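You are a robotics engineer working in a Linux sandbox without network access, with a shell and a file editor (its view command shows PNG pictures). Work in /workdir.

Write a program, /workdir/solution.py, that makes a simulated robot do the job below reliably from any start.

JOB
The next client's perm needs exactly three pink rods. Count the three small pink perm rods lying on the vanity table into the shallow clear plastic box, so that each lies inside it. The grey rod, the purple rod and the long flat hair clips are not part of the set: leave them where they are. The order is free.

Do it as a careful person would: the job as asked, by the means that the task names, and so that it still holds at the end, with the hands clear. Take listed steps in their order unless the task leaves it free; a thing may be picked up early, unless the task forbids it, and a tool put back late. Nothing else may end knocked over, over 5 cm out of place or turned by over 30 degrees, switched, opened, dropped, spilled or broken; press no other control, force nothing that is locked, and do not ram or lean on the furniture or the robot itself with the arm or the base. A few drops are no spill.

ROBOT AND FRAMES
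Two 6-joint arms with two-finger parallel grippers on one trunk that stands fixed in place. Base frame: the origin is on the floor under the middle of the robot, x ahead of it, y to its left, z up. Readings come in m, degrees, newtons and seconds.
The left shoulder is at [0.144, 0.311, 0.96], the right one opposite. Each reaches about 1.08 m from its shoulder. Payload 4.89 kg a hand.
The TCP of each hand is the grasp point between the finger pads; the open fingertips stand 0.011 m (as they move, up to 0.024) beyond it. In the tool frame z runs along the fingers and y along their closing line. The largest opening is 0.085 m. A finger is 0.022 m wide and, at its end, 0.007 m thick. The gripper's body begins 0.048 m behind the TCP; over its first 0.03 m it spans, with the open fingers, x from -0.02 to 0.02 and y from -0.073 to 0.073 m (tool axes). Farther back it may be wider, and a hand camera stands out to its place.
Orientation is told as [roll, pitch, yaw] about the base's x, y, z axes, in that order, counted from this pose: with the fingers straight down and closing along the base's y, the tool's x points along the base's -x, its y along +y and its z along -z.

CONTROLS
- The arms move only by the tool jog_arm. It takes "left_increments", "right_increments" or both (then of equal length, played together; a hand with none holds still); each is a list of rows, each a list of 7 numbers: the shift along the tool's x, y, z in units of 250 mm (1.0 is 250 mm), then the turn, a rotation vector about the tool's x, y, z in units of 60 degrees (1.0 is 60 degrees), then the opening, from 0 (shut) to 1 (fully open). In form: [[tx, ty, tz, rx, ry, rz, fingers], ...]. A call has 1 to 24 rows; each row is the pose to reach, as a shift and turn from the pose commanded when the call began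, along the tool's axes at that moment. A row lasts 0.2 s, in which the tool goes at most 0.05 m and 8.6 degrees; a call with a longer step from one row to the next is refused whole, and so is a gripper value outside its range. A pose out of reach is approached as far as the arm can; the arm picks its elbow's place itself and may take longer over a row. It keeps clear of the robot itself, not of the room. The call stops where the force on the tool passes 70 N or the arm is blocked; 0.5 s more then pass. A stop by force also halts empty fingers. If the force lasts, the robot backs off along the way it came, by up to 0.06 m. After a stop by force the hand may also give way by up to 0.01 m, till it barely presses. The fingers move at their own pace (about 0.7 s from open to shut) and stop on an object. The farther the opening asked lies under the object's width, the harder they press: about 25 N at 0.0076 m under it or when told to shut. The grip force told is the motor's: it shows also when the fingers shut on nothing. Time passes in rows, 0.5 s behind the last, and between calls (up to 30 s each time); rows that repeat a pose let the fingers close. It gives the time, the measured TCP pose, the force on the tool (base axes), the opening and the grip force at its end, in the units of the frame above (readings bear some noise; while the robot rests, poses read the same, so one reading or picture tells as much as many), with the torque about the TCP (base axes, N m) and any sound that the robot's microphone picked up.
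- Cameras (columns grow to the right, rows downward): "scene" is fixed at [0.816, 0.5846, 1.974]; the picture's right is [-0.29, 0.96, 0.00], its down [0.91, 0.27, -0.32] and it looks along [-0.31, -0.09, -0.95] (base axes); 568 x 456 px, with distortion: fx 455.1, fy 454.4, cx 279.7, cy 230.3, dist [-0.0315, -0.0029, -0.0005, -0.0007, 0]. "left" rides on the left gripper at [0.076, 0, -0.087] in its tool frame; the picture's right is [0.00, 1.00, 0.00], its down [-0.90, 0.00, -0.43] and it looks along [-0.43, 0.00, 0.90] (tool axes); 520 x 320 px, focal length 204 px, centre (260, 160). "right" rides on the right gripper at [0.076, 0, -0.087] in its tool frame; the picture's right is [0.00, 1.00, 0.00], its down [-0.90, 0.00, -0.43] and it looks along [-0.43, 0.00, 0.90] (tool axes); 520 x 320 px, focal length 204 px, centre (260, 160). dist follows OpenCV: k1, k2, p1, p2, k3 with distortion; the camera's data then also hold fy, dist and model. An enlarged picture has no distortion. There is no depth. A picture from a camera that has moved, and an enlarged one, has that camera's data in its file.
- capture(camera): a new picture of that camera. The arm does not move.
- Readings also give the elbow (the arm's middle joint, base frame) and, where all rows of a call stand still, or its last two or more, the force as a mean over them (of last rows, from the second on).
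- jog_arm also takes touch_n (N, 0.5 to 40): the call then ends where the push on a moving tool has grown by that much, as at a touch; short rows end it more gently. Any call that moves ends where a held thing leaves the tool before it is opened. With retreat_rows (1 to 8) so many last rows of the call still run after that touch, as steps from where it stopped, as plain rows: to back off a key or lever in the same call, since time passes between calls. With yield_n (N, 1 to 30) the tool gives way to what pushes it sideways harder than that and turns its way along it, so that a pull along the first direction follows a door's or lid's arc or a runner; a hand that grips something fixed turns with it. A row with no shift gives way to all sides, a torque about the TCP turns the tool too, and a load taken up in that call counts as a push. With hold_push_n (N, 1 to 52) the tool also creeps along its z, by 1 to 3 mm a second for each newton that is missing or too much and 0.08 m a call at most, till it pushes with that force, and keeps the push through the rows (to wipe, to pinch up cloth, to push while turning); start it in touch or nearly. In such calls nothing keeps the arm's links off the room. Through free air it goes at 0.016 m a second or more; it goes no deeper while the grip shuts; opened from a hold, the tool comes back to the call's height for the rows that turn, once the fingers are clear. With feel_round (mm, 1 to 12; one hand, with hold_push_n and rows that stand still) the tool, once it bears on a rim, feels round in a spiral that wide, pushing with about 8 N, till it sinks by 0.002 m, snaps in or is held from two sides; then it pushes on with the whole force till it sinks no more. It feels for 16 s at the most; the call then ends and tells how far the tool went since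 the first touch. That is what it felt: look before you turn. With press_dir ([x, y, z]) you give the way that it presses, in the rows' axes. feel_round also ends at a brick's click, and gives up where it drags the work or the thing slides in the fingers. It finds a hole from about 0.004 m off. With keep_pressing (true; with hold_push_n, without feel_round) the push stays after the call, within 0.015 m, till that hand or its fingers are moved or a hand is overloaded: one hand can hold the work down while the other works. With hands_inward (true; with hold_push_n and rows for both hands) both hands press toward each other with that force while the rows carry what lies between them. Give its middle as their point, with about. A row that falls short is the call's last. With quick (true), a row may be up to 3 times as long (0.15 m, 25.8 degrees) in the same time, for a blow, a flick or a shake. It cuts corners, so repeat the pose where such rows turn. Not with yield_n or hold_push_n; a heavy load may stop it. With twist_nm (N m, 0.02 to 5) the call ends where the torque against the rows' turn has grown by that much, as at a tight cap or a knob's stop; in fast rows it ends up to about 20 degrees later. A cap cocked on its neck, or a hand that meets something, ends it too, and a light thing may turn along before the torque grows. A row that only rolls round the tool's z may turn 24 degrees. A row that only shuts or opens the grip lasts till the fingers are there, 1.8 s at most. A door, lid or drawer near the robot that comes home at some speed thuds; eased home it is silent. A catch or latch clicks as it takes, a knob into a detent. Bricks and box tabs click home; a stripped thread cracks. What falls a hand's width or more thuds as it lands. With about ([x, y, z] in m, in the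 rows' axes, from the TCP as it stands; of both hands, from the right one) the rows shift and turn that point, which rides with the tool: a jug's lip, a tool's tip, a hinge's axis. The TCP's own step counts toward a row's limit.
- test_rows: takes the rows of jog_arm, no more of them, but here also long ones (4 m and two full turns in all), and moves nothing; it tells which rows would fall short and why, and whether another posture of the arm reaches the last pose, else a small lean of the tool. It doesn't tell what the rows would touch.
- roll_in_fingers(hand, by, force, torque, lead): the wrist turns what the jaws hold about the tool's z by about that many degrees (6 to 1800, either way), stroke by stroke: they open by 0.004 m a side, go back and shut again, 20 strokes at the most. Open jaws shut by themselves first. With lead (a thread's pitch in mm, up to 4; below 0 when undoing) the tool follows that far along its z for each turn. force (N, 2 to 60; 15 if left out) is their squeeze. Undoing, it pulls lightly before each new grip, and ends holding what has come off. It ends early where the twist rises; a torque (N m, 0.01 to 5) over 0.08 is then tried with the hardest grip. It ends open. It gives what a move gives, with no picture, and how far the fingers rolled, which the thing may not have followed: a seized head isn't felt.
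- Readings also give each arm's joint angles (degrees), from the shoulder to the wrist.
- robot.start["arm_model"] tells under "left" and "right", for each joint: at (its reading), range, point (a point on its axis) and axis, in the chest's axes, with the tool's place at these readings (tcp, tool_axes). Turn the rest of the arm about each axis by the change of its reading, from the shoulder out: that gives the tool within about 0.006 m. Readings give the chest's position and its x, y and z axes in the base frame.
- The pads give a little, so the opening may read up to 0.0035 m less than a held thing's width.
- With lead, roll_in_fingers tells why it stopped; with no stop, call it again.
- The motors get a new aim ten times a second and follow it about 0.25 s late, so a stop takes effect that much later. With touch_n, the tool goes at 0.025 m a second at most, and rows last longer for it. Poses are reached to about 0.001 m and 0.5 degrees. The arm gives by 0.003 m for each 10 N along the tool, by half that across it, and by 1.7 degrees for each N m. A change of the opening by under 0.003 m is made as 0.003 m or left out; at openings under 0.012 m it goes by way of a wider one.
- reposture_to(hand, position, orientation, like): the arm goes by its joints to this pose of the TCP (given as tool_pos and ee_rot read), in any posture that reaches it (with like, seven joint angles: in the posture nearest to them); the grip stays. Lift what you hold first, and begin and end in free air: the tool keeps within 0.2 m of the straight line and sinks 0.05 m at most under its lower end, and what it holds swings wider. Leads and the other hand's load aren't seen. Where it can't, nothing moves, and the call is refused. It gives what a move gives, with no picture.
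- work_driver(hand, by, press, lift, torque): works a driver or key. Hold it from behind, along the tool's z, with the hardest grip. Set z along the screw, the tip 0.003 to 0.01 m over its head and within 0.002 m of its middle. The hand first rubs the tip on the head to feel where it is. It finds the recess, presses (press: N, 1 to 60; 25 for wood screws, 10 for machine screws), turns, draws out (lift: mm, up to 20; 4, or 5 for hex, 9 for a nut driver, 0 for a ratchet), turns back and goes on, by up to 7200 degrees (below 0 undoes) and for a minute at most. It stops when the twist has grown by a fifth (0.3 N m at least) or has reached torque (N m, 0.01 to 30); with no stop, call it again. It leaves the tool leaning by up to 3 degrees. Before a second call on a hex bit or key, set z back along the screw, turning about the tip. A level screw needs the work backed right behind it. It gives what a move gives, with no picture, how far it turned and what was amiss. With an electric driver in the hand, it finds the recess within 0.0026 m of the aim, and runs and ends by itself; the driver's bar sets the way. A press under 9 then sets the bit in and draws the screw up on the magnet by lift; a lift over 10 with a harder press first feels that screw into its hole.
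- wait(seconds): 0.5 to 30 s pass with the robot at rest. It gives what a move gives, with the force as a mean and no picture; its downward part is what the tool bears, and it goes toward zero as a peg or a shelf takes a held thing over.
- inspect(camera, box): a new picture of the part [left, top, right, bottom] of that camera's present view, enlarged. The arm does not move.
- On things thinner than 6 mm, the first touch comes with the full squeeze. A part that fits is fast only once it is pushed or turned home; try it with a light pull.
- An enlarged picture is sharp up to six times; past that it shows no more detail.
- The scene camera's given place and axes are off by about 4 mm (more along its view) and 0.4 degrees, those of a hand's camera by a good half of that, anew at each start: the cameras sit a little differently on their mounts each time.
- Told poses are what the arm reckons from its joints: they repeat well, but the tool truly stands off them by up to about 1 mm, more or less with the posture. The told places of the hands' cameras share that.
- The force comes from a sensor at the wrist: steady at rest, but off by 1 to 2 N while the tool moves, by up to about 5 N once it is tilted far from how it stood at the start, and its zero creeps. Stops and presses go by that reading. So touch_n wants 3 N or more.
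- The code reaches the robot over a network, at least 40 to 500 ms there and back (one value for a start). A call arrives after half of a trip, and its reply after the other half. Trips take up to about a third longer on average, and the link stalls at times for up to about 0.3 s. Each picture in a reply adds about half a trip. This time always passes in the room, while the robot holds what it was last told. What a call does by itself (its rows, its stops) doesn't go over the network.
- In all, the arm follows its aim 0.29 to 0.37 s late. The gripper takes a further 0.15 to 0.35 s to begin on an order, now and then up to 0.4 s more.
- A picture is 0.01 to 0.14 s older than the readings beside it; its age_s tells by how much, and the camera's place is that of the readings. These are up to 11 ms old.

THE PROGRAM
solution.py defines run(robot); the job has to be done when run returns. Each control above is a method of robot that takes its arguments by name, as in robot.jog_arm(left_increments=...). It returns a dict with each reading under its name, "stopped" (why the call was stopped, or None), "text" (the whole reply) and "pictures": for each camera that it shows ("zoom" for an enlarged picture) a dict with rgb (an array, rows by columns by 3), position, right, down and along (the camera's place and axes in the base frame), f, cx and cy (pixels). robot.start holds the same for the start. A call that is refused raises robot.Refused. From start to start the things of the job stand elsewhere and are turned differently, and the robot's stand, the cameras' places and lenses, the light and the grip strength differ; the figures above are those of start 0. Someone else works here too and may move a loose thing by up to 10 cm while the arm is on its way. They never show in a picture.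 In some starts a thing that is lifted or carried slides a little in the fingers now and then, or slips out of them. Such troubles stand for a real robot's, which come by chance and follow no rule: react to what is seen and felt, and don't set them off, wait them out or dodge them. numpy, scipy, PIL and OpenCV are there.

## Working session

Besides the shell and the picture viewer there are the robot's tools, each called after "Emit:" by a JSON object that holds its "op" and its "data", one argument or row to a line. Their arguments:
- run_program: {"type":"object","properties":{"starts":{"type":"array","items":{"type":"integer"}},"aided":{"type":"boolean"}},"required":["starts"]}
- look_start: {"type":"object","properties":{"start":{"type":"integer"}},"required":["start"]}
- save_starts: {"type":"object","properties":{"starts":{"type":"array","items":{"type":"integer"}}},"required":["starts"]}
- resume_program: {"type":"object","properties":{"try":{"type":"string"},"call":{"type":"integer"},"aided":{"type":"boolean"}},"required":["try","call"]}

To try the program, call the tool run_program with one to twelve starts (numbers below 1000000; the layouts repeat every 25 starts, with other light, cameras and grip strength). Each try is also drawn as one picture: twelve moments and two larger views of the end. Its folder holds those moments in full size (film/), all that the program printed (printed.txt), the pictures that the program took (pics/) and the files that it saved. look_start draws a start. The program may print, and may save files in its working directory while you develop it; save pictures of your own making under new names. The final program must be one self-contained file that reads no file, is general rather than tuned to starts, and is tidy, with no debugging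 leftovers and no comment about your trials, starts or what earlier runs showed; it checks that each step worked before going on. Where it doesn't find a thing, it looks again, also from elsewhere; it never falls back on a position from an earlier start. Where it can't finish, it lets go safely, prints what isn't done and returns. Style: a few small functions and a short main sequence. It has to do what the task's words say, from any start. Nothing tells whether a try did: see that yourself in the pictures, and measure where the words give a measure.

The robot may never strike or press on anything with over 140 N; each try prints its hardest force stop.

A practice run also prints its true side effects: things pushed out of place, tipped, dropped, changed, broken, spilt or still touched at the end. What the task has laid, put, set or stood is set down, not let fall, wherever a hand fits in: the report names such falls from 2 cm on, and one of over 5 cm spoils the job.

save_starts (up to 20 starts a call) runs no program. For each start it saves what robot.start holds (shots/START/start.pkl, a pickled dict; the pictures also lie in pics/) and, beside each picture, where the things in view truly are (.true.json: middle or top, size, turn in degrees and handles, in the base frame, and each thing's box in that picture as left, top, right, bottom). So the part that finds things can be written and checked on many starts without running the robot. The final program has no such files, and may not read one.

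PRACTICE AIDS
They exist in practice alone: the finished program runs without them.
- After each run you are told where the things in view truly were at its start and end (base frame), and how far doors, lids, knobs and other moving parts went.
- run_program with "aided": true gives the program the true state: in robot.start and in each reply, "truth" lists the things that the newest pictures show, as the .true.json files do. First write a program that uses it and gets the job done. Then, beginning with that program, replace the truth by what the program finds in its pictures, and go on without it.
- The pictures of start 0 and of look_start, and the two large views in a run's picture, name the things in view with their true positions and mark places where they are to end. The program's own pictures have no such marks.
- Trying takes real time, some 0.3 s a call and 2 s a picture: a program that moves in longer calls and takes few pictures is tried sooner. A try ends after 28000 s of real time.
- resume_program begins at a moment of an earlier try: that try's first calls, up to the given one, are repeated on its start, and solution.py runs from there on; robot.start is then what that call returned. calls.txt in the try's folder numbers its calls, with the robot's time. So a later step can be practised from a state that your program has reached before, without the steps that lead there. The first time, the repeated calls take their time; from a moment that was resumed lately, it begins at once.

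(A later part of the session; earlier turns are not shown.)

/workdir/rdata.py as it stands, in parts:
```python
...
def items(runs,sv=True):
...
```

Emit:
{"op": "run_program", "data": {
  "starts": [201,204,207,210,213,216,219,222,225,228,231,234]
}}

```text
start 201: the program ran to its end; ended at 128 s after 78 calls; force stops 0; side effects: none; picture: runs/016_start201/film.png
truly, at the start (base frame, m): perm rod middle [0.577, 0.703, 0.828], turned -124.0 degrees; clear box middle [0.58, 0.567, 0.837], turned 0.0 degrees; perm rod middle [0.628, 0.407, 0.828], turned -174.0 degrees; perm rod middle [0.586, 0.339, 0.828], turned -14.0 degrees; perm rod middle [0.586, 0.894, 0.828], turned 45.0 degrees; perm rod middle [0.586, 1.08, 0.828], turned -64.0 degrees; pleated face mask middle [0.691, -0.049, 1.143], turned -83.0 degrees; sectioning clip lever middle [0.7, 0.09, 0.832], turned to -0.0 degrees (shut 0.0, open 30.0); sectioning clip lever middle [0.67, 0.16, 0.832], turned to -0.0 degrees (shut 0.0, open 30.0); sectioning clip middle [0.7, 0.09, 0.821], turned -115.0 degrees; sectioning clip middle [0.67, 0.16, 0.821], turned -70.0 degrees; right glass cabinet door middle [0.722, -0.196, 1.282], turned to 7.0 degrees (shut 0.0, open 100.0); cotton wool pack middle [0.765, 0.69, 0.876]; lattice table bin middle [0.825, 0.065, 0.915], turned -90.0 degrees; paper tissue middle [0.782, 0.331, 0.884], its own corners [[0.793, 0.43, 0.889], [0.811, 0.326, 0.889], [0.771, 0.229, 0.885], [0.735, 0.342, 0.823]], 76% lying open; wicker basket middle [0.765, 0.73, 0.862], turned -90.0 degrees
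truly, at the end (base frame, m): perm rod middle [0.577, 0.589, 0.831], turned -179.0 degrees; clear box middle [0.58, 0.568, 0.837], turned 0.0 degrees; perm rod middle [0.592, 0.558, 0.831], turned -179.0 degrees; perm rod middle [0.522, 0.562, 0.831], turned 91.0 degrees; perm rod middle [0.586, 0.894, 0.828], turned 45.0 degrees; perm rod middle [0.586, 1.08, 0.828], turned -64.0 degrees
truly, parts that move: sectioning clip lever turns from 0 (shut) to 30 (open) degrees: -0 at the start, -0 to -0 on the way, -0 at the end; sectioning clip lever turns from 0 (shut) to 30 (open) degrees: -0 at the start, -0 to -0 on the way, -0 at the end; right glass cabinet door turns from 0 (shut) to 100 (open) degrees: 7 at the start, 7 to 7 on the way, 7 at the end; powder compact lid turns from 0 (shut) to 115 (open) degrees: -0 at the start, -0 to -0 on the way, -0 at the end; rose water spray trigger turns from 0 (shut) to 22 (open) degrees: -0 at the start, -0 to -0 on the way, -0 at the end; aloe water spray trigger turns from 0 (shut) to 22 (open) degrees: -0 at the start, -0 to -0 on the way, -0 at the end; sectioning clip lever turns from 0 (shut) to 30 (open) degrees: -0 at the start, -0 to -0 on the way, -0 at the end; reclining chair leg rest turns from 0 (shut) to 44 (open) degrees: -0 at the start, -0 to -0 on the way, -0 at the end
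Done: three pink rods lie in the box.

start 204: the program ran to its end; ended at 145 s after 80 calls; force stops 0; side effects: none; picture: runs/016_start204/film.png
truly, at the start (base frame, m): perm rod middle [0.997, 0.077, 0.828], turned 68.0 degrees; clear box middle [0.858, -0.106, 0.837], turned -70.0 degrees; perm rod middle [0.772, -0.242, 0.828], turned -33.0 degrees; perm rod middle [0.608, -0.314, 0.828], turned -137.0 degrees; perm rod middle [1.25, 0.125, 0.828], turned 94.0 degrees; perm rod middle [1.128, 0.187, 0.828], turned -180.0 degrees; pleated face mask middle [0.56, -0.558, 1.143], turned -128.0 degrees; sectioning clip lever middle [0.693, -0.396, 0.832], turned to -0.0 degrees (shut 0.0, open 30.0); sectioning clip middle [0.693, -0.396, 0.821], turned -115.0 degrees; sectioning clip lever middle [0.665, -0.467, 0.832], turned to -0.0 degrees (shut 0.0, open 30.0); sectioning clip middle [0.665, -0.466, 0.821], turned -160.0 degrees; right glass cabinet door middle [0.479, -0.684, 1.282], turned to 7.0 degrees (shut 0.0, open 100.0); lattice table bin middle [0.736, -0.572, 0.915], turned -135.0 degrees; make-up brush middle [0.807, -0.498, 0.909], turned -109.0 degrees
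truly, at the end (base frame, m): perm rod middle [0.825, -0.101, 0.831], turned 111.0 degrees; clear box middle [0.858, -0.106, 0.837], turned -70.0 degrees; perm rod middle [0.864, -0.138, 0.831], turned 21.0 degrees; perm rod middle [0.856, -0.075, 0.831], turned -69.0 degrees; perm rod middle [1.25, 0.125, 0.828], turned 94.0 degrees; perm rod middle [1.128, 0.187, 0.828], turned -180.0 degrees; pleated face mask middle [0.56, -0.558, 1.143], turned -128.0 degrees; right glass cabinet door middle [0.479, -0.684, 1.282], turned to 7.0 degrees (shut 0.0, open 100.0)
truly, parts that move: sectioning clip lever turns from 0 (shut) to 30 (open) degrees: -0 at the start, -0 to -0 on the way, -0 at the end; sectioning clip lever turns from 0 (shut) to 30 (open) degrees: -0 at the start, -0 to -0 on the way, -0 at the end; right glass cabinet door turns from 0 (shut) to 100 (open) degrees: 7 at the start, 7 to 7 on the way, 7 at the end; rose water spray trigger turns from 0 (shut) to 22 (open) degrees: -0 at the start, -0 to -0 on the way, -0 at the end; sectioning clip lever turns from 0 (shut) to 30 (open) degrees: -0 at the start, -0 to -0 on the way, -0 at the end; reclining chair leg rest turns from 0 (shut) to 44 (open) degrees: -0 at the start, -0 to -0 on the way, -0 at the end
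Done: three pink rods lie in the box.

start 207: the program ran to its end; ended at 142 s after 80 calls; force stops 0; side effects: none; picture: runs/016_start207/film.png
truly, at the start (base frame, m): perm rod middle [1.0, 0.037, 0.828], turned 23.0 degrees; clear box middle [0.861, -0.106, 0.837], turned 105.0 degrees; perm rod middle [0.844, -0.258, 0.828], turned -149.0 degrees; perm rod middle [0.744, -0.297, 0.828], turned 173.0 degrees; perm rod middle [1.249, 0.153, 0.828], turned -77.0 degrees; perm rod middle [1.251, 0.261, 0.828], turned 156.0 degrees; pleated face mask middle [0.56, -0.558, 1.143], turned -128.0 degrees; sectioning clip lever middle [0.693, -0.396, 0.832], turned to -0.0 degrees (shut 0.0, open 30.0); sectioning clip middle [0.693, -0.396, 0.821], turned -115.0 degrees; sectioning clip lever middle [0.665, -0.467, 0.832], turned to -0.0 degrees (shut 0.0, open 30.0); sectioning clip middle [0.665, -0.466, 0.821], turned -160.0 degrees; right glass cabinet door middle [0.479, -0.684, 1.282], turned to 7.0 degrees (shut 0.0, open 100.0); lattice table bin middle [0.736, -0.572, 0.915], turned -135.0 degrees; make-up brush middle [0.807, -0.498, 0.909], turned -109.0 degrees
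truly, at the end (base frame, m): perm rod middle [0.85, -0.072, 0.831], turned 14.0 degrees; clear box middle [0.861, -0.106, 0.837], turned 105.0 degrees; perm rod middle [0.872, -0.152, 0.831], turned -166.0 degrees; perm rod middle [0.863, -0.117, 0.831], turned -166.0 degrees; perm rod middle [1.249, 0.153, 0.828], turned -77.0 degrees; perm rod middle [1.251, 0.261, 0.828], turned 156.0 degrees; pleated face mask middle [0.56, -0.558, 1.143], turned -128.0 degrees; right glass cabinet door middle [0.479, -0.684, 1.282], turned to 7.0 degrees (shut 0.0, open 100.0); sectioning clip lever middle [0.665, -0.467, 0.832], turned to -0.0 degrees (shut 0.0, open 30.0)
truly, parts that move: sectioning clip lever turns from 0 (shut) to 30 (open) degrees: -0 at the start, -0 to -0 on the way, -0 at the end; sectioning clip lever turns from 0 (shut) to 30 (open) degrees: -0 at the start, -0 to -0 on the way, -0 at the end; right glass cabinet door turns from 0 (shut) to 100 (open) degrees: 7 at the start, 7 to 7 on the way, 7 at the end; sectioning clip lever turns from 0 (shut) to 30 (open) degrees: -0 at the start, -0 to -0 on the way, -0 at the end; reclining chair leg rest turns from 0 (shut) to 44 (open) degrees: -0 at the start, -0 to -0 on the way, -0 at the end
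Done: three pink rods lie in the box.

start 210: the program ran to its end; ended at 137 s after 84 calls; force stops 0; side effects: none; picture: runs/016_start210/film.png
truly, at the start (base frame, m): perm rod middle [1.048, 0.206, 0.828], turned 169.0 degrees; clear box middle [0.916, 0.033, 0.837], turned 143.0 degrees; perm rod middle [0.882, -0.174, 0.828], turned 131.0 degrees; perm rod middle [0.762, -0.094, 0.828], turned 104.0 degrees; perm rod middle [1.177, 0.247, 0.828], turned 78.0 degrees; perm rod middle [1.354, 0.35, 0.828], turned 152.0 degrees; pleated face mask middle [0.525, -0.523, 1.143], turned -128.0 degrees; sectioning clip lever middle [0.657, -0.361, 0.832], turned to -0.0 degrees (shut 0.0, open 30.0); sectioning clip middle [0.658, -0.361, 0.821], turned -115.0 degrees; sectioning clip lever middle [0.629, -0.431, 0.832], turned to -0.0 degrees (shut 0.0, open 30.0); sectioning clip middle [0.629, -0.431, 0.821], turned -160.0 degrees; make-up brush middle [0.772, -0.463, 0.909], turned -109.0 degrees; paper tissue middle [0.858, -0.319, 0.884], its own corners [[0.936, -0.256, 0.889], [0.874, -0.343, 0.889], [0.778, -0.383, 0.885], [0.832, -0.278, 0.823]], 76% lying open; lattice table bin middle [0.7, -0.537, 0.915], turned -135.0 degrees; comb middle [0.801, -0.469, 0.914], turned 66.0 degrees; lattice brush pot middle [0.785, -0.467, 0.878], turned -135.0 degrees
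truly, at the end (base frame, m): perm rod middle [0.914, 0.034, 0.831], turned 142.0 degrees; clear box middle [0.916, 0.033, 0.837], turned 143.0 degrees; perm rod middle [0.964, -0.007, 0.831], turned -98.0 degrees; perm rod middle [0.863, 0.071, 0.831], turned 83.0 degrees; perm rod middle [1.177, 0.247, 0.828], turned 78.0 degrees; perm rod middle [1.354, 0.35, 0.828], turned 152.0 degrees; pleated face mask middle [0.525, -0.523, 1.143], turned -128.0 degrees; right glass cabinet door middle [0.443, -0.649, 1.282], turned to 7.0 degrees (shut 0.0, open 100.0); sectioning clip lever middle [0.629, -0.431, 0.832], turned to -0.0 degrees (shut 0.0, open 30.0); sectioning clip lever middle [0.657, -0.361, 0.832], turned to -0.0 degrees (shut 0.0, open 30.0); sectioning clip middle [0.629, -0.431, 0.821], turned -160.0 degrees; sectioning clip middle [0.658, -0.361, 0.821], turned -115.0 degrees
truly, parts that move: sectioning clip lever turns from 0 (shut) to 30 (open) degrees: -0 at the start, -0 to -0 on the way, -0 at the end; sectioning clip lever turns from 0 (shut) to 30 (open) degrees: -0 at the start, -0 to -0 on the way, -0 at the end; right glass cabinet door turns from 0 (shut) to 100 (open) degrees: 7 at the start, 7 to 7 on the way, 7 at the end; aloe water spray trigger turns from 0 (shut) to 22 (open) degrees: -0 at the start, -0 to -0 on the way, -0 at the end; sectioning clip lever turns from 0 (shut) to 30 (open) degrees: -0 at the start, -0 to -0 on the way, -0 at the end; reclining chair leg rest turns from 0 (shut) to 44 (open) degrees: -0 at the start, -0 to -0 on the way, -0 at the end
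Done: three pink rods lie in the box.

start 213: the program ran to its end; ended at 135 s after 79 calls; force stops 0; side effects: none; picture: runs/016_start213/film.png
truly, at the start (base frame, m): perm rod middle [1.041, 0.105, 0.828], turned 42.0 degrees; clear box middle [0.822, -0.043, 0.837], turned -150.0 degrees; perm rod middle [0.791, -0.254, 0.828], turned -58.0 degrees; perm rod middle [0.642, -0.197, 0.828], turned -174.0 degrees; perm rod middle [1.227, 0.155, 0.828], turned -161.0 degrees; perm rod middle [1.291, 0.269, 0.828], turned 22.0 degrees; pleated face mask middle [0.489, -0.558, 1.143], turned -128.0 degrees; sectioning clip lever middle [0.622, -0.396, 0.832], turned to -0.0 degrees (shut 0.0, open 30.0); sectioning clip middle [0.622, -0.396, 0.821], turned -115.0 degrees; sectioning clip lever middle [0.594, -0.467, 0.832], turned to -0.0 degrees (shut 0.0, open 30.0); sectioning clip middle [0.594, -0.467, 0.821], turned -160.0 degrees; make-up brush middle [0.736, -0.498, 0.909], turned -109.0 degrees; face wash tube middle [0.518, -0.687, 1.2], turned -135.0 degrees; lattice table bin middle [0.665, -0.573, 0.915], turned -135.0 degrees; comb middle [0.766, -0.504, 0.914], turned 66.0 degrees; paper tissue middle [0.822, -0.354, 0.884], its own corners [[0.9, -0.292, 0.889], [0.839, -0.378, 0.889], [0.742, -0.418, 0.885], [0.796, -0.313, 0.823]], 76% lying open
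truly, at the end (base frame, m): perm rod middle [0.84, -0.041, 0.831], turned 25.0 degrees; clear box middle [0.822, -0.043, 0.837], turned -150.0 degrees; perm rod middle [0.772, -0.071, 0.831], turned -60.0 degrees; perm rod middle [0.848, -0.001, 0.831], turned -165.0 degrees; perm rod middle [1.227, 0.155, 0.828], turned -161.0 degrees; perm rod middle [1.291, 0.269, 0.828], turned 22.0 degrees; pleated face mask middle [0.489, -0.558, 1.143], turned -128.0 degrees; right glass cabinet door middle [0.408, -0.684, 1.282], turned to 7.0 degrees (shut 0.0, open 100.0); sectioning clip lever middle [0.622, -0.396, 0.832], turned to -0.0 degrees (shut 0.0, open 30.0); sectioning clip lever middle [0.594, -0.467, 0.832], turned to -0.0 degrees (shut 0.0, open 30.0); face wash tube middle [0.518, -0.687, 1.2], turned -135.0 degrees; sectioning clip middle [0.622, -0.396, 0.821], turned -115.0 degrees; sectioning clip middle [0.594, -0.467, 0.821], turned -160.0 degrees; cold cream jar middle [0.484, -0.742, 1.163], turned -135.0 degrees
truly, parts that move: sectioning clip lever turns from 0 (shut) to 30 (open) degrees: -0 at the start, -0 to -0 on the way, -0 at the end; sectioning clip lever turns from 0 (shut) to 30 (open) degrees: -0 at the start, -0 to -0 on the way, -0 at the end; right glass cabinet door turns from 0 (shut) to 100 (open) degrees: 7 at the start, 7 to 7 on the way, 7 at the end; rose water spray trigger turns from 0 (shut) to 22 (open) degrees: -0 at the start, -0 to -0 on the way, -0 at the end; aloe water spray trigger turns from 0 (shut) to 22 (open) degrees: -0 at the start, -0 to -0 on the way, -0 at the end; sectioning clip lever turns from 0 (shut) to 30 (open) degrees: -0 at the start, -0 to -0 on the way, -0 at the end; reclining chair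 leg rest turns from 0 (shut) to 44 (open) degrees: -0 at the start, -0 to -0 on the way, -0 at the end
Done: three pink rods lie in the box.

start 216: the program ran to its end; ended at 134 s after 78 calls; force stops 0; side effects: none; picture: runs/016_start216/film.png
truly, at the start (base frame, m): perm rod middle [1.019, 0.046, 0.828], turned -140.0 degrees; clear box middle [0.88, -0.088, 0.837], turned 110.0 degrees; perm rod middle [0.711, -0.289, 0.828], turned 3.0 degrees; perm rod middle [0.762, -0.22, 0.828], turned 109.0 degrees; perm rod middle [1.121, 0.166, 0.828], turned 71.0 degrees; perm rod middle [1.31, 0.392, 0.828], turned -88.0 degrees; pleated face mask middle [0.56, -0.558, 1.143], turned -128.0 degrees; sectioning clip lever middle [0.693, -0.396, 0.832], turned to -0.0 degrees (shut 0.0, open 30.0); sectioning clip lever middle [0.664, -0.467, 0.832], turned to -0.0 degrees (shut 0.0, open 30.0); sectioning clip middle [0.693, -0.396, 0.821], turned -115.0 degrees; sectioning clip middle [0.665, -0.467, 0.821], turned -160.0 degrees; lattice table bin middle [0.735, -0.573, 0.915], turned -135.0 degrees; make-up brush middle [0.807, -0.498, 0.909], turned -109.0 degrees; comb middle [0.837, -0.504, 0.914], turned 66.0 degrees; right glass cabinet door middle [0.479, -0.684, 1.282], turned to 7.0 degrees (shut 0.0, open 100.0); lattice brush pot middle [0.82, -0.502, 0.878], turned -135.0 degrees
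truly, at the end (base frame, m): perm rod middle [0.854, -0.078, 0.831], turned -86.0 degrees; clear box middle [0.88, -0.088, 0.837], turned 110.0 degrees; perm rod middle [0.889, -0.08, 0.831], turned 65.0 degrees; perm rod middle [0.896, -0.133, 0.831], turned -160.0 degrees; perm rod middle [1.121, 0.166, 0.828], turned 71.0 degrees; perm rod middle [1.31, 0.392, 0.828], turned -88.0 degrees; pleated face mask middle [0.56, -0.558, 1.143], turned -128.0 degrees; right glass cabinet door middle [0.479, -0.684, 1.282], turned to 7.0 degrees (shut 0.0, open 100.0); sectioning clip lever middle [0.664, -0.467, 0.832], turned to -0.0 degrees (shut 0.0, open 30.0); sectioning clip middle [0.665, -0.467, 0.821], turned -160.0 degrees; sectioning clip lever middle [0.693, -0.396, 0.832], turned to -0.0 degrees (shut 0.0, open 30.0); sectioning clip middle [0.693, -0.396, 0.821], turned -115.0 degrees; nail polish bottle middle [0.56, -0.709, 0.872], turned -135.0 degrees
truly, parts that move: sectioning clip lever turns from 0 (shut) to 30 (open) degrees: -0 at the start, -0 to -0 on the way, -0 at the end; sectioning clip lever turns from 0 (shut) to 30 (open) degrees: -0 at the start, -0 to -0 on the way, -0 at the end; right glass cabinet door turns from 0 (shut) to 100 (open) degrees: 7 at the start, 7 to 7 on the way, 7 at the end; rose water spray trigger turns from 0 (shut) to 22 (open) degrees: -0 at the start, -0 to -0 on the way, -0 at the end; sectioning clip lever turns from 0 (shut) to 30 (open) degrees: -0 at the start, -0 to -0 on the way, -0 at the end
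Done: three pink rods lie in the box.

start 219: the program ran to its end; ended at 134 s after 78 calls; force stops 0; side effects: none; picture: runs/016_start219/film.png
truly, at the start (base frame, m): perm rod middle [1.01, 0.009, 0.828], turned 124.0 degrees; clear box middle [0.884, -0.083, 0.837], turned -88.0 degrees; perm rod middle [0.75, -0.199, 0.828], turned 122.0 degrees; perm rod middle [0.569, -0.359, 0.828], turned -104.0 degrees; perm rod middle [1.114, 0.083, 0.828], turned -128.0 degrees; perm rod middle [1.228, 0.324, 0.828], turned -96.0 degrees; pleated face mask middle [0.56, -0.558, 1.143], turned -128.0 degrees; sectioning clip lever middle [0.693, -0.396, 0.832], turned to -0.0 degrees (shut 0.0, open 30.0); sectioning clip middle [0.693, -0.396, 0.821], turned -115.0 degrees; sectioning clip lever middle [0.664, -0.467, 0.832], turned to -0.0 degrees (shut 0.0, open 30.0); sectioning clip middle [0.665, -0.467, 0.821], turned -160.0 degrees; lattice table bin middle [0.735, -0.573, 0.915], turned -135.0 degrees; make-up brush middle [0.807, -0.498, 0.909], turned -109.0 degrees; right glass cabinet door middle [0.479, -0.684, 1.282], turned to 7.0 degrees (shut 0.0, open 100.0)
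truly, at the end (base frame, m): perm rod middle [0.876, -0.054, 0.831], turned -178.0 degrees; clear box middle [0.884, -0.083, 0.837], turned -88.0 degrees; perm rod middle [0.88, -0.13, 0.831], turned 179.0 degrees; perm rod middle [0.887, -0.087, 0.831], turned -163.0 degrees; perm rod middle [1.114, 0.083, 0.828], turned -128.0 degrees; perm rod middle [1.228, 0.324, 0.828], turned -96.0 degrees; pleated face mask middle [0.56, -0.558, 1.143], turned -128.0 degrees; right glass cabinet door middle [0.479, -0.684, 1.282], turned to 7.0 degrees (shut 0.0, open 100.0)
truly, parts that move: sectioning clip lever turns from 0 (shut) to 30 (open) degrees: -0 at the start, -0 to -0 on the way, -0 at the end; sectioning clip lever turns from 0 (shut) to 30 (open) degrees: -0 at the start, -0 to -0 on the way, -0 at the end; right glass cabinet door turns from 0 (shut) to 100 (open) degrees: 7 at the start, 7 to 7 on the way, 7 at the end; sectioning clip lever turns from 0 (shut) to 30 (open) degrees: -0 at the start, -0 to -0 on the way, -0 at the end
Done: three pink rods lie in the box.

start 222: the program ran to its end; ended at 118 s after 79 calls; force stops 0; side effects: none; picture: runs/016_start222/film.png
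truly, at the start (base frame, m): perm rod middle [0.909, 0.055, 0.828], turned -61.0 degrees; clear box middle [0.791, -0.068, 0.837], turned -140.0 degrees; perm rod middle [0.555, -0.333, 0.828], turned -52.0 degrees; perm rod middle [0.649, -0.299, 0.828], turned 112.0 degrees; perm rod middle [1.037, 0.086, 0.828], turned -67.0 degrees; perm rod middle [1.203, 0.144, 0.828], turned -177.0 degrees; pleated face mask middle [0.489, -0.558, 1.143], turned -128.0 degrees; sectioning clip lever middle [0.622, -0.396, 0.832], turned to -0.0 degrees (shut 0.0, open 30.0); sectioning clip middle [0.622, -0.396, 0.821], turned -115.0 degrees; sectioning clip lever middle [0.594, -0.467, 0.832], turned to -0.0 degrees (shut 0.0, open 30.0); sectioning clip middle [0.594, -0.466, 0.821], turned -160.0 degrees; lattice table bin middle [0.665, -0.572, 0.915], turned -135.0 degrees; make-up brush middle [0.737, -0.498, 0.909], turned -109.0 degrees; comb middle [0.766, -0.504, 0.914], turned 66.0 degrees; lattice brush pot middle [0.75, -0.502, 0.878], turned -135.0 degrees; right glass cabinet door middle [0.408, -0.684, 1.282], turned to 7.0 degrees (shut 0.0, open 100.0)
truly, at the end (base frame, m): perm rod middle [0.824, -0.037, 0.831], turned -50.0 degrees; clear box middle [0.791, -0.068, 0.837], turned -140.0 degrees; perm rod middle [0.791, -0.065, 0.831], turned -50.0 degrees; perm rod middle [0.757, -0.095, 0.831], turned 130.0 degrees; perm rod middle [1.037, 0.086, 0.828], turned -67.0 degrees; perm rod middle [1.203, 0.144, 0.828], turned -177.0 degrees; pleated face mask middle [0.489, -0.558, 1.143], turned -128.0 degrees; right glass cabinet door middle [0.408, -0.684, 1.282], turned to 7.0 degrees (shut 0.0, open 100.0); sectioning clip lever middle [0.594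, -0.467, 0.832], turned to -0.0 degrees (shut 0.0, open 30.0); sectioning clip lever middle [0.622, -0.396, 0.832], turned to -0.0 degrees (shut 0.0, open 30.0); sectioning clip middle [0.594, -0.466, 0.821], turned -160.0 degrees; sectioning clip middle [0.622, -0.396, 0.821], turned -115.0 degrees; cold cream jar middle [0.484, -0.742, 1.163], turned -135.0 degrees; cold cream jar lid middle [0.484, -0.742, 1.194], turned -135.0 degrees; lattice table bin middle [0.665, -0.572, 0.915], turned -135.0 degrees
truly, parts that move: sectioning clip lever turns from 0 (shut) to 30 (open) degrees: -0 at the start, -0 to -0 on the way, -0 at the end; sectioning clip lever turns from 0 (shut) to 30 (open) degrees: -0 at the start, -0 to -0 on the way, -0 at the end; right glass cabinet door turns from 0 (shut) to 100 (open) degrees: 7 at the start, 7 to 7 on the way, 7 at the end; rose water spray trigger turns from 0 (shut) to 22 (open) degrees: -0 at the start, -0 to -0 on the way, -0 at the end; sectioning clip lever turns from 0 (shut) to 30 (open) degrees: -0 at the start, -0 to -0 on the way, -0 at the end; reclining chair leg rest turns from 0 (shut) to 44 (open) degrees: -0 at the start, -0 to -0 on the way, -0 at the end
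Done: three pink rods lie in the box.

start 225: the program ran to its end; ended at 128 s after 79 calls; force stops 0; side effects: none; picture: runs/016_start225/film.png
truly, at the start (base frame, m): perm rod middle [0.603, 0.605, 0.828], turned -98.0 degrees; clear box middle [0.578, 0.415, 0.837], turned -169.0 degrees; perm rod middle [0.686, 0.275, 0.828], turned -7.0 degrees; perm rod middle [0.59, 0.206, 0.828], turned -140.0 degrees; perm rod middle [0.534, 0.772, 0.828], turned -113.0 degrees; perm rod middle [0.55, 1.028, 0.828], turned -95.0 degrees; cotton wool pack middle [0.765, 0.64, 0.876]; threading cotton spool middle [0.735, 0.74, 0.855], turned -90.0 degrees; wicker basket middle [0.765, 0.68, 0.862], turned -90.0 degrees; sectioning clip lever middle [0.67, 0.11, 0.832], turned to -0.0 degrees (shut 0.0, open 30.0); sectioning clip middle [0.67, 0.11, 0.821], turned -70.0 degrees; sectioning clip lever middle [0.7, 0.04, 0.832], turned to -0.0 degrees (shut 0.0, open 30.0); sectioning clip middle [0.7, 0.04, 0.821], turned -115.0 degrees; threading cotton spool middle [0.785, 0.78, 0.855], turned -90.0 degrees
truly, at the end (base frame, m): perm rod middle [0.535, 0.384, 0.831], turned 176.0 degrees; clear box middle [0.578, 0.415, 0.837], turned -169.0 degrees; perm rod middle [0.605, 0.409, 0.831], turned 12.0 degrees; perm rod middle [0.542, 0.428, 0.831], turned -168.0 degrees; perm rod middle [0.534, 0.772, 0.828], turned -113.0 degrees; perm rod middle [0.55, 1.028, 0.828], turned -95.0 degrees
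truly, parts that move: sectioning clip lever turns from 0 (shut) to 30 (open) degrees: -0 at the start, -0 to -0 on the way, -0 at the end; sectioning clip lever turns from 0 (shut) to 30 (open) degrees: -0 at the start, -0 to -0 on the way, -0 at the end; sectioning clip lever turns from 0 (shut) to 30 (open) degrees: -0 at the start, -0 to -0 on the way, -0 at the end; reclining chair leg rest turns from 0 (shut) to 44 (open) degrees: -0 at the start, -0 to -0 on the way, -0 at the end
Done: three pink rods lie in the box.

start 228: the program ran to its end; ended at 155 s after 85 calls; force stops 0; side effects: none; picture: runs/016_start228/film.png
truly, at the start (base frame, m): perm rod middle [0.96, 0.106, 0.828], turned 11.0 degrees; clear box middle [0.827, -0.068, 0.837], turned 127.0 degrees; perm rod middle [0.817, -0.231, 0.828], turned -128.0 degrees; perm rod middle [0.653, -0.201, 0.828], turned 110.0 degrees; perm rod middle [1.18, 0.218, 0.828], turned 25.0 degrees; perm rod middle [1.141, 0.284, 0.828], turned 38.0 degrees; pleated face mask middle [0.525, -0.523, 1.143], turned -128.0 degrees; sectioning clip lever middle [0.657, -0.361, 0.832], turned to -0.0 degrees (shut 0.0, open 30.0); make-up brush middle [0.772, -0.463, 0.909], turned -109.0 degrees; sectioning clip middle [0.658, -0.361, 0.821], turned -115.0 degrees; sectioning clip lever middle [0.629, -0.431, 0.832], turned to -0.0 degrees (shut 0.0, open 30.0); lattice table bin middle [0.7, -0.537, 0.915], turned -135.0 degrees; face wash tube middle [0.553, -0.652, 1.2], turned -135.0 degrees; comb middle [0.801, -0.469, 0.914], turned 66.0 degrees; sectioning clip middle [0.629, -0.431, 0.821], turned -160.0 degrees; lattice brush pot middle [0.785, -0.467, 0.878], turned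 -135.0 degrees
truly, at the end (base frame, m): perm rod middle [0.82, -0.035, 0.831], turned -52.0 degrees; clear box middle [0.827, -0.068, 0.837], turned 127.0 degrees; perm rod middle [0.864, -0.092, 0.831], turned -21.0 degrees; perm rod middle [0.789, -0.058, 0.831], turned 112.0 degrees; perm rod middle [1.18, 0.218, 0.828], turned 25.0 degrees; perm rod middle [1.141, 0.284, 0.828], turned 38.0 degrees; pleated face mask middle [0.525, -0.523, 1.143], turned -128.0 degrees; right glass cabinet door middle [0.443, -0.649, 1.282], turned to 7.0 degrees (shut 0.0, open 100.0); face wash tube middle [0.553, -0.652, 1.2], turned -135.0 degrees; cold cream jar middle [0.519, -0.707, 1.163], turned -135.0 degrees; sectioning clip lever middle [0.629, -0.431, 0.832], turned to -0.0 degrees (shut 0.0, open 30.0); sectioning clip middle [0.629, -0.431, 0.821], turned -160.0 degrees; sectioning clip lever middle [0.657, -0.361, 0.832], turned to -0.0 degrees (shut 0.0, open 30.0); sectioning clip middle [0.658, -0.361, 0.821], turned -115.0 degrees; nail polish bottle middle [0.525, -0.673, 0.872], turned -135.0 degrees; powder compact lid middle [0.577, -0.627, 0.85], turned to -0.0 degrees (shut 0.0, open 115.0)
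truly, parts that move: sectioning clip lever turns from 0 (shut) to 30 (open) degrees: -0 at the start, -0 to -0 on the way, -0 at the end; sectioning clip lever turns from 0 (shut) to 30 (open) degrees: -0 at the start, -0 to -0 on the way, -0 at the end; right glass cabinet door turns from 0 (shut) to 100 (open) degrees: 7 at the start, 7 to 7 on the way, 7 at the end; powder compact lid turns from 0 (shut) to 115 (open) degrees: -0 at the start, -0 to -0 on the way, -0 at the end; sectioning clip lever turns from 0 (shut) to 30 (open) degrees: -0 at the start, -0 to -0 on the way, -0 at the end
Done: three pink rods lie in the box.

start 231: the program ran to its end; ended at 130 s after 80 calls; force stops 0; side effects: none; picture: runs/016_start231/film.png
truly, at the start (base frame, m): perm rod middle [0.952, 0.11, 0.828], turned -3.0 degrees; clear box middle [0.872, -0.013, 0.837], turned 131.0 degrees; perm rod middle [0.757, -0.299, 0.828], turned 24.0 degrees; perm rod middle [0.632, -0.291, 0.828], turned 47.0 degrees; perm rod middle [1.219, 0.165, 0.828], turned 11.0 degrees; perm rod middle [1.171, 0.215, 0.828], turned -126.0 degrees; pleated face mask middle [0.489, -0.558, 1.143], turned -128.0 degrees; sectioning clip lever middle [0.622, -0.396, 0.832], turned to -0.0 degrees (shut 0.0, open 30.0); sectioning clip middle [0.622, -0.396, 0.821], turned -115.0 degrees; sectioning clip lever middle [0.594, -0.467, 0.832], turned to -0.0 degrees (shut 0.0, open 30.0); sectioning clip middle [0.594, -0.467, 0.821], turned -160.0 degrees; make-up brush middle [0.736, -0.498, 0.909], turned -109.0 degrees; paper tissue middle [0.822, -0.354, 0.884], its own corners [[0.9, -0.292, 0.889], [0.839, -0.378, 0.889], [0.742, -0.418, 0.885], [0.796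, -0.313, 0.823]], 76% lying open; comb middle [0.766, -0.504, 0.914], turned 66.0 degrees; lattice table bin middle [0.665, -0.573, 0.915], turned -135.0 degrees; lattice brush pot middle [0.75, -0.502, 0.878], turned -135.0 degrees
truly, at the end (base frame, m): perm rod middle [0.874, 0.012, 0.831], turned -49.0 degrees; clear box middle [0.872, -0.013, 0.837], turned 131.0 degrees; perm rod middle [0.854, -0.048, 0.831], turned 132.0 degrees; perm rod middle [0.906, -0.058, 0.831], turned 56.0 degrees; perm rod middle [1.219, 0.165, 0.828], turned 11.0 degrees; perm rod middle [1.171, 0.215, 0.828], turned -126.0 degrees; pleated face mask middle [0.489, -0.558, 1.143], turned -128.0 degrees; right glass cabinet door middle [0.408, -0.684, 1.282], turned to 7.0 degrees (shut 0.0, open 100.0); face wash tube middle [0.518, -0.687, 1.2], turned -135.0 degrees; sectioning clip lever middle [0.594, -0.467, 0.832], turned to -0.0 degrees (shut 0.0, open 30.0); sectioning clip lever middle [0.622, -0.396, 0.832], turned to -0.0 degrees (shut 0.0, open 30.0); sectioning clip middle [0.594, -0.467, 0.821], turned -160.0 degrees; sectioning clip middle [0.622, -0.396, 0.821], turned -115.0 degrees; cold cream jar middle [0.484, -0.742, 1.163], turned -135.0 degrees; cold cream jar lid middle [0.484, -0.742, 1.194], turned -135.0 degrees; lattice table bin middle [0.665, -0.573, 0.915], turned -135.0 degrees
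truly, parts that move: sectioning clip lever turns from 0 (shut) to 30 (open) degrees: -0 at the start, -0 to -0 on the way, -0 at the end; sectioning clip lever turns from 0 (shut) to 30 (open) degrees: -0 at the start, -0 to -0 on the way, -0 at the end; right glass cabinet door turns from 0 (shut) to 100 (open) degrees: 7 at the start, 7 to 7 on the way, 7 at the end; rose water spray trigger turns from 0 (shut) to 22 (open) degrees: -0 at the start, -0 to -0 on the way, -0 at the end; sectioning clip lever turns from 0 (shut) to 30 (open) degrees: -0 at the start, -0 to -0 on the way, -0 at the end
Done: three pink rods lie in the box.

start 234: the program ran to its end; ended at 151 s after 78 calls; force stops 0; side effects: none; picture: runs/016_start234/film.png
truly, at the start (base frame, m): perm rod middle [0.553, 0.845, 0.828], turned 149.0 degrees; clear box middle [0.584, 0.502, 0.837], turned 16.0 degrees; perm rod middle [0.572, 0.193, 0.828], turned -108.0 degrees; perm rod middle [0.637, 0.304, 0.828], turned 162.0 degrees; perm rod middle [0.699, 0.93, 0.828], turned 101.0 degrees; perm rod middle [0.628, 0.789, 0.828], turned 91.0 degrees; pleated face mask middle [0.691, -0.049, 1.143], turned -83.0 degrees; sectioning clip lever middle [0.7, 0.09, 0.832], turned to -0.0 degrees (shut 0.0, open 30.0); sectioning clip middle [0.7, 0.09, 0.821], turned -115.0 degrees; sectioning clip lever middle [0.67, 0.16, 0.832], turned to -0.0 degrees (shut 0.0, open 30.0); right glass cabinet door middle [0.722, -0.196, 1.282], turned to 7.0 degrees (shut 0.0, open 100.0); lattice table bin middle [0.825, 0.065, 0.915], turned -90.0 degrees; sectioning clip middle [0.67, 0.16, 0.821], turned -70.0 degrees; powder compact lid middle [0.802, -0.085,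 0.85], turned to -0.0 degrees (shut 0.0, open 115.0); powder compact middle [0.802, -0.085, 0.841], turned -90.0 degrees; make-up brush middle [0.823, 0.168, 0.909], turned -64.0 degrees
truly, at the end (base frame, m): perm rod middle [0.61, 0.52, 0.831], turned -164.0 degrees; clear box middle [0.584, 0.502, 0.837], turned 16.0 degrees; perm rod middle [0.535, 0.514, 0.831], turned -150.0 degrees; perm rod middle [0.558, 0.483, 0.831], turned -165.0 degrees; perm rod middle [0.699, 0.93, 0.828], turned 101.0 degrees; perm rod middle [0.628, 0.789, 0.828], turned 91.0 degrees
truly, parts that move: sectioning clip lever turns from 0 (shut) to 30 (open) degrees: -0 at the start, -0 to -0 on the way, -0 at the end; sectioning clip lever turns from 0 (shut) to 30 (open) degrees: -0 at the start, -0 to -0 on the way, -0 at the end; right glass cabinet door turns from 0 (shut) to 100 (open) degrees: 7 at the start, 7 to 7 on the way, 7 at the end; powder compact lid turns from 0 (shut) to 115 (open) degrees: -0 at the start, -0 to -0 on the way, -0 at the end; rose water spray trigger turns from 0 (shut) to 22 (open) degrees: -0 at the start, -0 to -0 on the way, -0 at the end; aloe water spray trigger turns from 0 (shut) to 22 (open) degrees: -0 at the start, -0 to -0 on the way, -0 at the end; top left vanity drawer slides from 0 (shut) to 310 (open) mm: 0 at the start, 0 to 0 on the way, 0 at the end; sectioning clip lever turns from 0 (shut) to 30 (open) degrees: -0 at the start, -0 to -0 on the way, -0 at the end
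Done: three pink rods lie in the box.
```

```bash
cd /workdir && md5sum solution.py final_candidate.py runs/016_start2*/solution.py | awk '{print $1}' | sort | uniq -c && python3 - <<'EOF'
import numpy as np
E={
201:((0.58,0.568,0),[(0.577,0.589,-179),(0.592,0.558,-179),(0.522,0.562,91)]),
204:((0.858,-0.106,-70),[(0.825,-0.101,111),(0.864,-0.138,21),(0.856,-0.075,-69)]),
207:((0.861,-0.106,105),[(0.85,-0.072,14),(0.872,-0.152,-166),(0.863,-0.117,-166)]),
210:((0.916,0.033,143),[(0.914,0.034,142),(0.964,-0.007,-98),(0.863,0.071,83)]),
213:((0.822,-0.043,-150),[(0.84,-0.041,25),(0.772,-0.071,-60),(0.848,-0.001,-165)]),
216:((0.88,-0.088,110),[(0.854,-0.078,-86),(0.889,-0.08,65),(0.896,-0.133,-160)]),
219:((0.884,-0.083,-88),[(0.876,-0.054,-178),(0.88,-0.13,179),(0.887,-0.087,-163)]),
222:((0.791,-0.068,-140),[(0.824,-0.037,-50),(0.791,-0.065,-50),(0.757,-0.095,130)]),
225:((0.578,0.415,-169),[(0.535,0.384,176),(0.605,0.409,12),(0.542,0.428,-168)]),
228:((0.827,-0.068,127),[(0.82,-0.035,-52),(0.864,-0.092,-21),(0.789,-0.058,112)]),
231:((0.872,-0.013,131),[(0.874,0.012,-49),(0.854,-0.048,132),(0.906,-0.058,56)]),
234:((0.584,0.502,16),[(0.61,0.52,-164),(0.535,0.514,-150),(0.558,0.483,-165)]),
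}
for s,(b,rs) in E.items():
    a=np.radians(b[2]);R=np.array([[np.cos(a),-np.sin(a)],[np.sin(a),np.cos(a)]]);m=[]
    for x,y,t in rs:
        t=np.radians(t);d=np.array([np.cos(t),np.sin(t)]);n=np.array([-d[1],d[0]])
        c=np.array([np.array([x,y])+i*.04*d+j*.007*n for i in(-1,1) for j in(-1,1)])
        m.append((np.array([.098,.058])-abs((c-b[:2])@R)).min()*1e3)
    print(s,"gap rod corner to box outline, mm:",np.round(m,1))
EOF
head -c 1500 runs/016_start210/calls.txt; echo; for d in runs/016_*; do echo "$d $(cat $d/printed.txt | tr '\n' ' ') | $(grep -ci 'stop\|left the\|slip' $d/calls.txt)"; done
```

```text
     14 9f8e07c3ffa85bfdd704b5c720681f83
201 gap rod corner to box outline, mm: [29.3 40.3 11.9]
204 gap rod corner to box outline, mm: [21.  12.6 28.1]
207 gap rod corner to box outline, mm: [16.1 16.6 17. ]
210 gap rod corner to box outline, mm: [49.9 10.1  6.7]
213 gap rod corner to box outline, mm: [40.3 17.2 14. ]
216 gap rod corner to box outline, mm: [19.2 13.6 17.6]
219 gap rod corner to box outline, mm: [11.  12.1 14.7]
222 gap rod corner to box outline, mm: [15.5 15.7 16.8]
225 gap rod corner to box outline, mm: [ 9.4 32.5 25. ]
228 gap rod corner to box outline, mm: [27.3 15.8 16.6]
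231 gap rod corner to box outline, mm: [33.1 13.8 13.7]
234 gap rod corner to box outline, mm: [28.  13.7 27.7]
1 4.2 s jog_arm
2 6.7 s jog_arm
3 6.7 s capture
4 6.9 s capture
5 6.9 s inspect
6 7.0 s inspect
7 7.1 s inspect
8 7.2 s inspect
9 7.3 s inspect
10 18.5 s jog_arm
11 20.6 s jog_arm
12 20.6 s capture
13 22.1 s jog_arm
14 24.1 s jog_arm
15 25.4 s jog_arm
16 26.4 s jog_arm
17 27.5 s jog_arm
18 28.8 s jog_arm
19 30.3 s jog_arm
20 32.9 s jog_arm
21 33.0 s capture
22 37.0 s jog_arm
23 38.3 s jog_arm
24 39.8 s jog_arm
25 41.8 s jog_arm
26 46.3 s jog_arm
27 46.3 s capture
28 46.4 s inspect
29 46.5 s inspect
30 46.5 s inspect
31 46.6 s inspect
32 46.7 s inspect
33 56.6 s jog_arm
34 59.3 s jog_arm
35 59.3 s capture
36 60.8 s jog_arm
37 62.9 s jog_arm
38 64.2 s jog_arm
39 65.4 s jog_arm
40 66.7 s jog_arm
41 67.9 s jog_arm
42 69.2 s jog_arm
43 70.9 s jog_arm
44 71.8 s jog_arm
45 73.2 s jog_arm
46 76.7 s jog_arm
47 80.0 s jog_arm
48 80.0 s capture
49 83.0 s jog_arm
50 83.1 s capture
51 87.1 s jog_arm
52 88.3 s jog_arm
53 89.8 s jog_arm
54 92.1 s jog_arm
55 97.0 s jog_arm
56 97.0 s capture
57 97.1 s inspect
58 97.2 s inspect
59 97.2 s inspect
60 97.3 s inspect
61 97.4 s inspect
62 108.3 s jog_arm
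63 110.4 s jog_arm
64 110.4 s capture
65 111.8 s jog_arm
66 113.9 s jog_arm
67 115.1 s jog_arm
68 116.4 s jog_arm
69 117.5 s jog_arm
70 118.8 s jog_arm
71 120.2 s jog_arm
72 122.8 s jog_arm
73 122.9 s capture
74 126.4 s jog_arm
75 127.7 s jog_arm
76 129.1 s jog_arm
77 131.2 s jog_arm
78 136.1 s jog_arm
79 136.1 s capture
80 136.2 s inspect
81 136.2 s inspect
82 136.3 s inspect
83 136.4 s inspect
84
runs/016_start201 Done: three pink rods lie in the box.  | 0
runs/016_start204 Done: three pink rods lie in the box.  | 0
runs/016_start207 Done: three pink rods lie in the box.  | 0
runs/016_start210 Done: three pink rods lie in the box.  | 0
runs/016_start213 Done: three pink rods lie in the box.  | 0
runs/016_start216 Done: three pink rods lie in the box.  | 0
runs/016_start219 Done: three pink rods lie in the box.  | 0
runs/016_start222 Done: three pink rods lie in the box.  | 0
runs/016_start225 Done: three pink rods lie in the box.  | 0
runs/016_start228 Done: three pink rods lie in the box.  | 0
runs/016_start231 Done: three pink rods lie in the box.  | 0
runs/016_start234 Done: three pink rods lie in the box.  | 0
```

View /workdir/runs/016_start228/film.png

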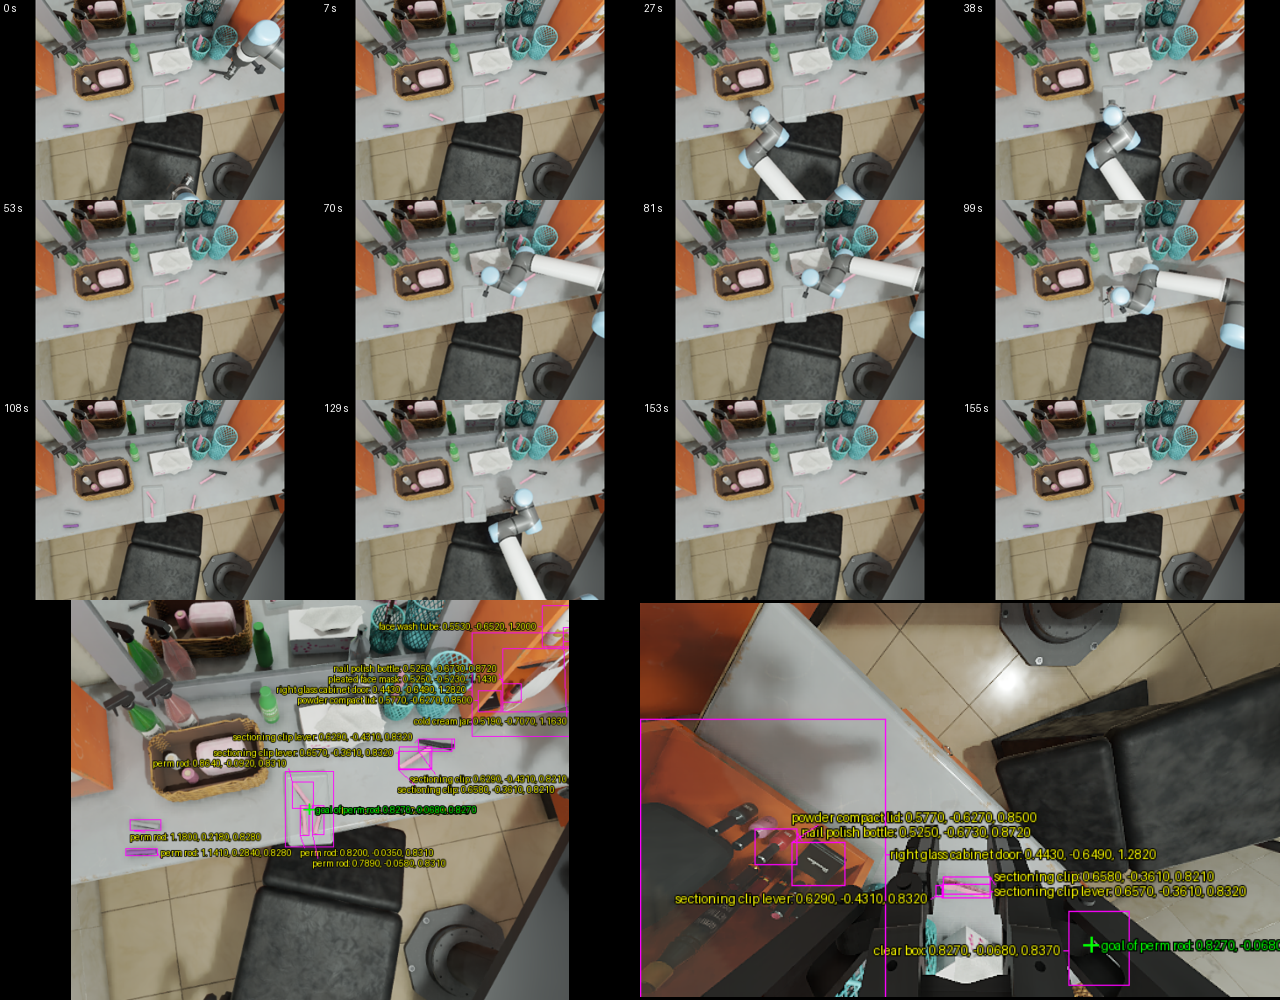

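```bash
cd /workdir && for d in runs/016_* runs/014_start188; do echo -n "$d "; awk '{printf "%s", substr($4,1,1)}' $d/calls.txt | sed 's/ci\+/ S /g'; echo; done; echo; cat runs/014_start188/log.txt | cut -c1-140 | sed -n 1,30p; ls runs/016_start210/pics
```

```text
runs/016_start201 jjc S jjcjjjjjjjjcjjjjj S jjcjjjjjjjjcjjjjj S jjcjjjjjjjjcjjjjj S 
runs/016_start204 jjc S jjcjcjjjjjjcjjjjj S jjcjjjjjjjjcjcjjjjj S jjcjjjjjjjjcjjjjj S 
runs/016_start207 jjc S jjcjjjjjjjjcjjjjj S jjcjjjjjjjjcjjjjj S jjcjcjjjjjjjjcjjjjj S 
runs/016_start210 jjc S jjcjjjjjjjjcjjjjj S jjcjjjjjjjjjjjjcjcjjjjj S jjcjjjjjjjjcjjjjj S 
runs/016_start213 jjc S jjcjjjjjjcjjjjj S jjcjjjjjjjjjcjjjjj S jjcjjjjjjjjjjcjjjjj S 
runs/016_start216 jjc S jjcjcjjjjjjcjjjjj S jjcjjjjjjjjcjjjjj S jjcjjjjjjjjcjjjjj S 
runs/016_start219 jjc S jjcjjjjjjjjcjjjjj S jjcjjjjjjjjcjjjjj S jjcjjjjjjjjcjjjjj S 
runs/016_start222 jjc S jjcjjjjjjjjcjjjjj S jjcjjjjjjjjcjjjjj S jjjcjjjjjjjjcjjjjj S 
runs/016_start225 jjc S jjcjjjjjjjjjcjjjjj S jjcjjjjjjjjcjjjjj S jjcjjjjjjjjcjjjjj S 
runs/016_start228 jjc S jjcjjjjjjjjcjjjjj S jjcjjjjjjjjjjjjjjjcjjjjj S jjcjjjjjjjjcjjjjj S 
runs/016_start231 jjc S jjcjjjjjjjjcjjjjj S jjcjjjjjjcjjjjj S jjcjjjjjjjjcjjjjj S 
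runs/016_start234 jjc S jjcjjjjjjjjcjjjjj S jjcjjjjjjjjcjjjjj S jjcjjjjjjjjcjjjjj S 
runs/014_start188 jjc S jjcjjjjjjcjjjjj S jjcjjjjjjjjjjcjjjjj S jjcjjjjjjjjcjjjjj S 

[3] span [-1385.5 1152.5]
[10] survey (0.059,0.557,75) [(0.043,0.319,52) (0.110,0.817,87) (0.189,0.386,-13)] 0.4529
[10] plan (0.110,0.817,87) left skew/lean/roll [0.0 44.0 -44.0] 0.08 9.62
[17] grasp left err [0.1 0.1 0.3] open 0.0801 [-0.7 1.1 1.0] seen (0.110,0.811,88)
[19] spot [15.0 13.0] [-0.0 40.0]
[20] box (0.060,0.551,75) (0.065,0.551,75) 0.4063
[21] STOP jog_arm stopped in row 2 (left hand): the held thing left the tool; 
[21] down [0.3 0.4 27.7] stopped in row 2 (left hand): the held thing left the tool;  0.0648 [-0.5 0.6 0.2]
[32] survey (0.059,0.557,75) [(0.043,0.319,52) (0.059,0.583,70) (0.189,0.386,-13)] 0.4532
[32] plan (0.189,0.386,-13) right skew/lean/roll [-16.0 8.0 0.0] 0.014 10.56
[43] grasp right err [0.2 0.3 -0.4] open 0.0139 [-0.2 -0.2 0.3] seen (0.195,0.380,-14)
[45] spot [-60.0 -0.0] [-90.0 8.0]
[46] box (0.065,0.551,75) (0.062,0.551,75) 0.313
[47] down [0.3 -0.7 0.1] None 0.0139 [-0.2 -0.6 0.2]
[58] survey (0.059,0.557,75) [(0.045,0.500,-15) (0.043,0.319,52) (0.059,0.583,70)] 0.4545
[58] plan (0.043,0.319,52) right skew/lean/roll [0.0 8.0 0.0] 0.014 9.542
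[67] grasp right err [0.4 0.4 0.9] open 0.0139 [-0.5 -0.2 0.1] seen (0.048,0.315,52)
[69] spot [-0.0 -26.0] [15.0 -16.0]
[70] box (0.064,0.553,75) (0.066,0.547,75) 0.2721
[71] down [0.5 -0.3 0.5] None 0.0139 [-0.5 -0.1 0.3]
[82] survey (0.059,0.557,75) [(0.045,0.500,-15) (0.059,0.583,71) (0.083,0.549,-89)] 0.4555
000_left.json
000_left.png
000_right.json
000_right.png
000_scene.json
000_scene.png
004_scene.json
004_scene.png
005_scene.json
005_scene.png
006_zoom.json
006_zoom.png
007_zoom.json
007_zoom.png
008_zoom.json
008_zoom.png
009_zoom.json
009_zoom.png
010_zoom.json
010_zoom.png
014_left.json
014_left.png
025_left.json
025_left.png
033_scene.json
033_scene.png
034_zoom.json
034_zoom.png
035_zoom.json
035_zoom.png
036_zoom.json
036_zoom.png
037_zoom.json
037_zoom.png
038_zoom.json
038_zoom.png
042_right.json
042_right.png
059_right.json
059_right.png
061_right.json
061_right.png
069_scene.json
069_scene.png
070_zoom.json
070_zoom.png
071_zoom.json
071_zoom.png
072_zoom.json
072_zoom.png
073_zoom.json
073_zoom.png
074_zoom.json
074_zoom.png
078_right.json
078_right.png
089_right.json
089_right.png
096_scene.json
096_scene.png
097_zoom.json
097_zoom.png
098_zoom.json
098_zoom.png
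099_zoom.json
099_zoom.png
100_zoom.json
100_zoom.png
101_zoom.json
101_zoom.png
```

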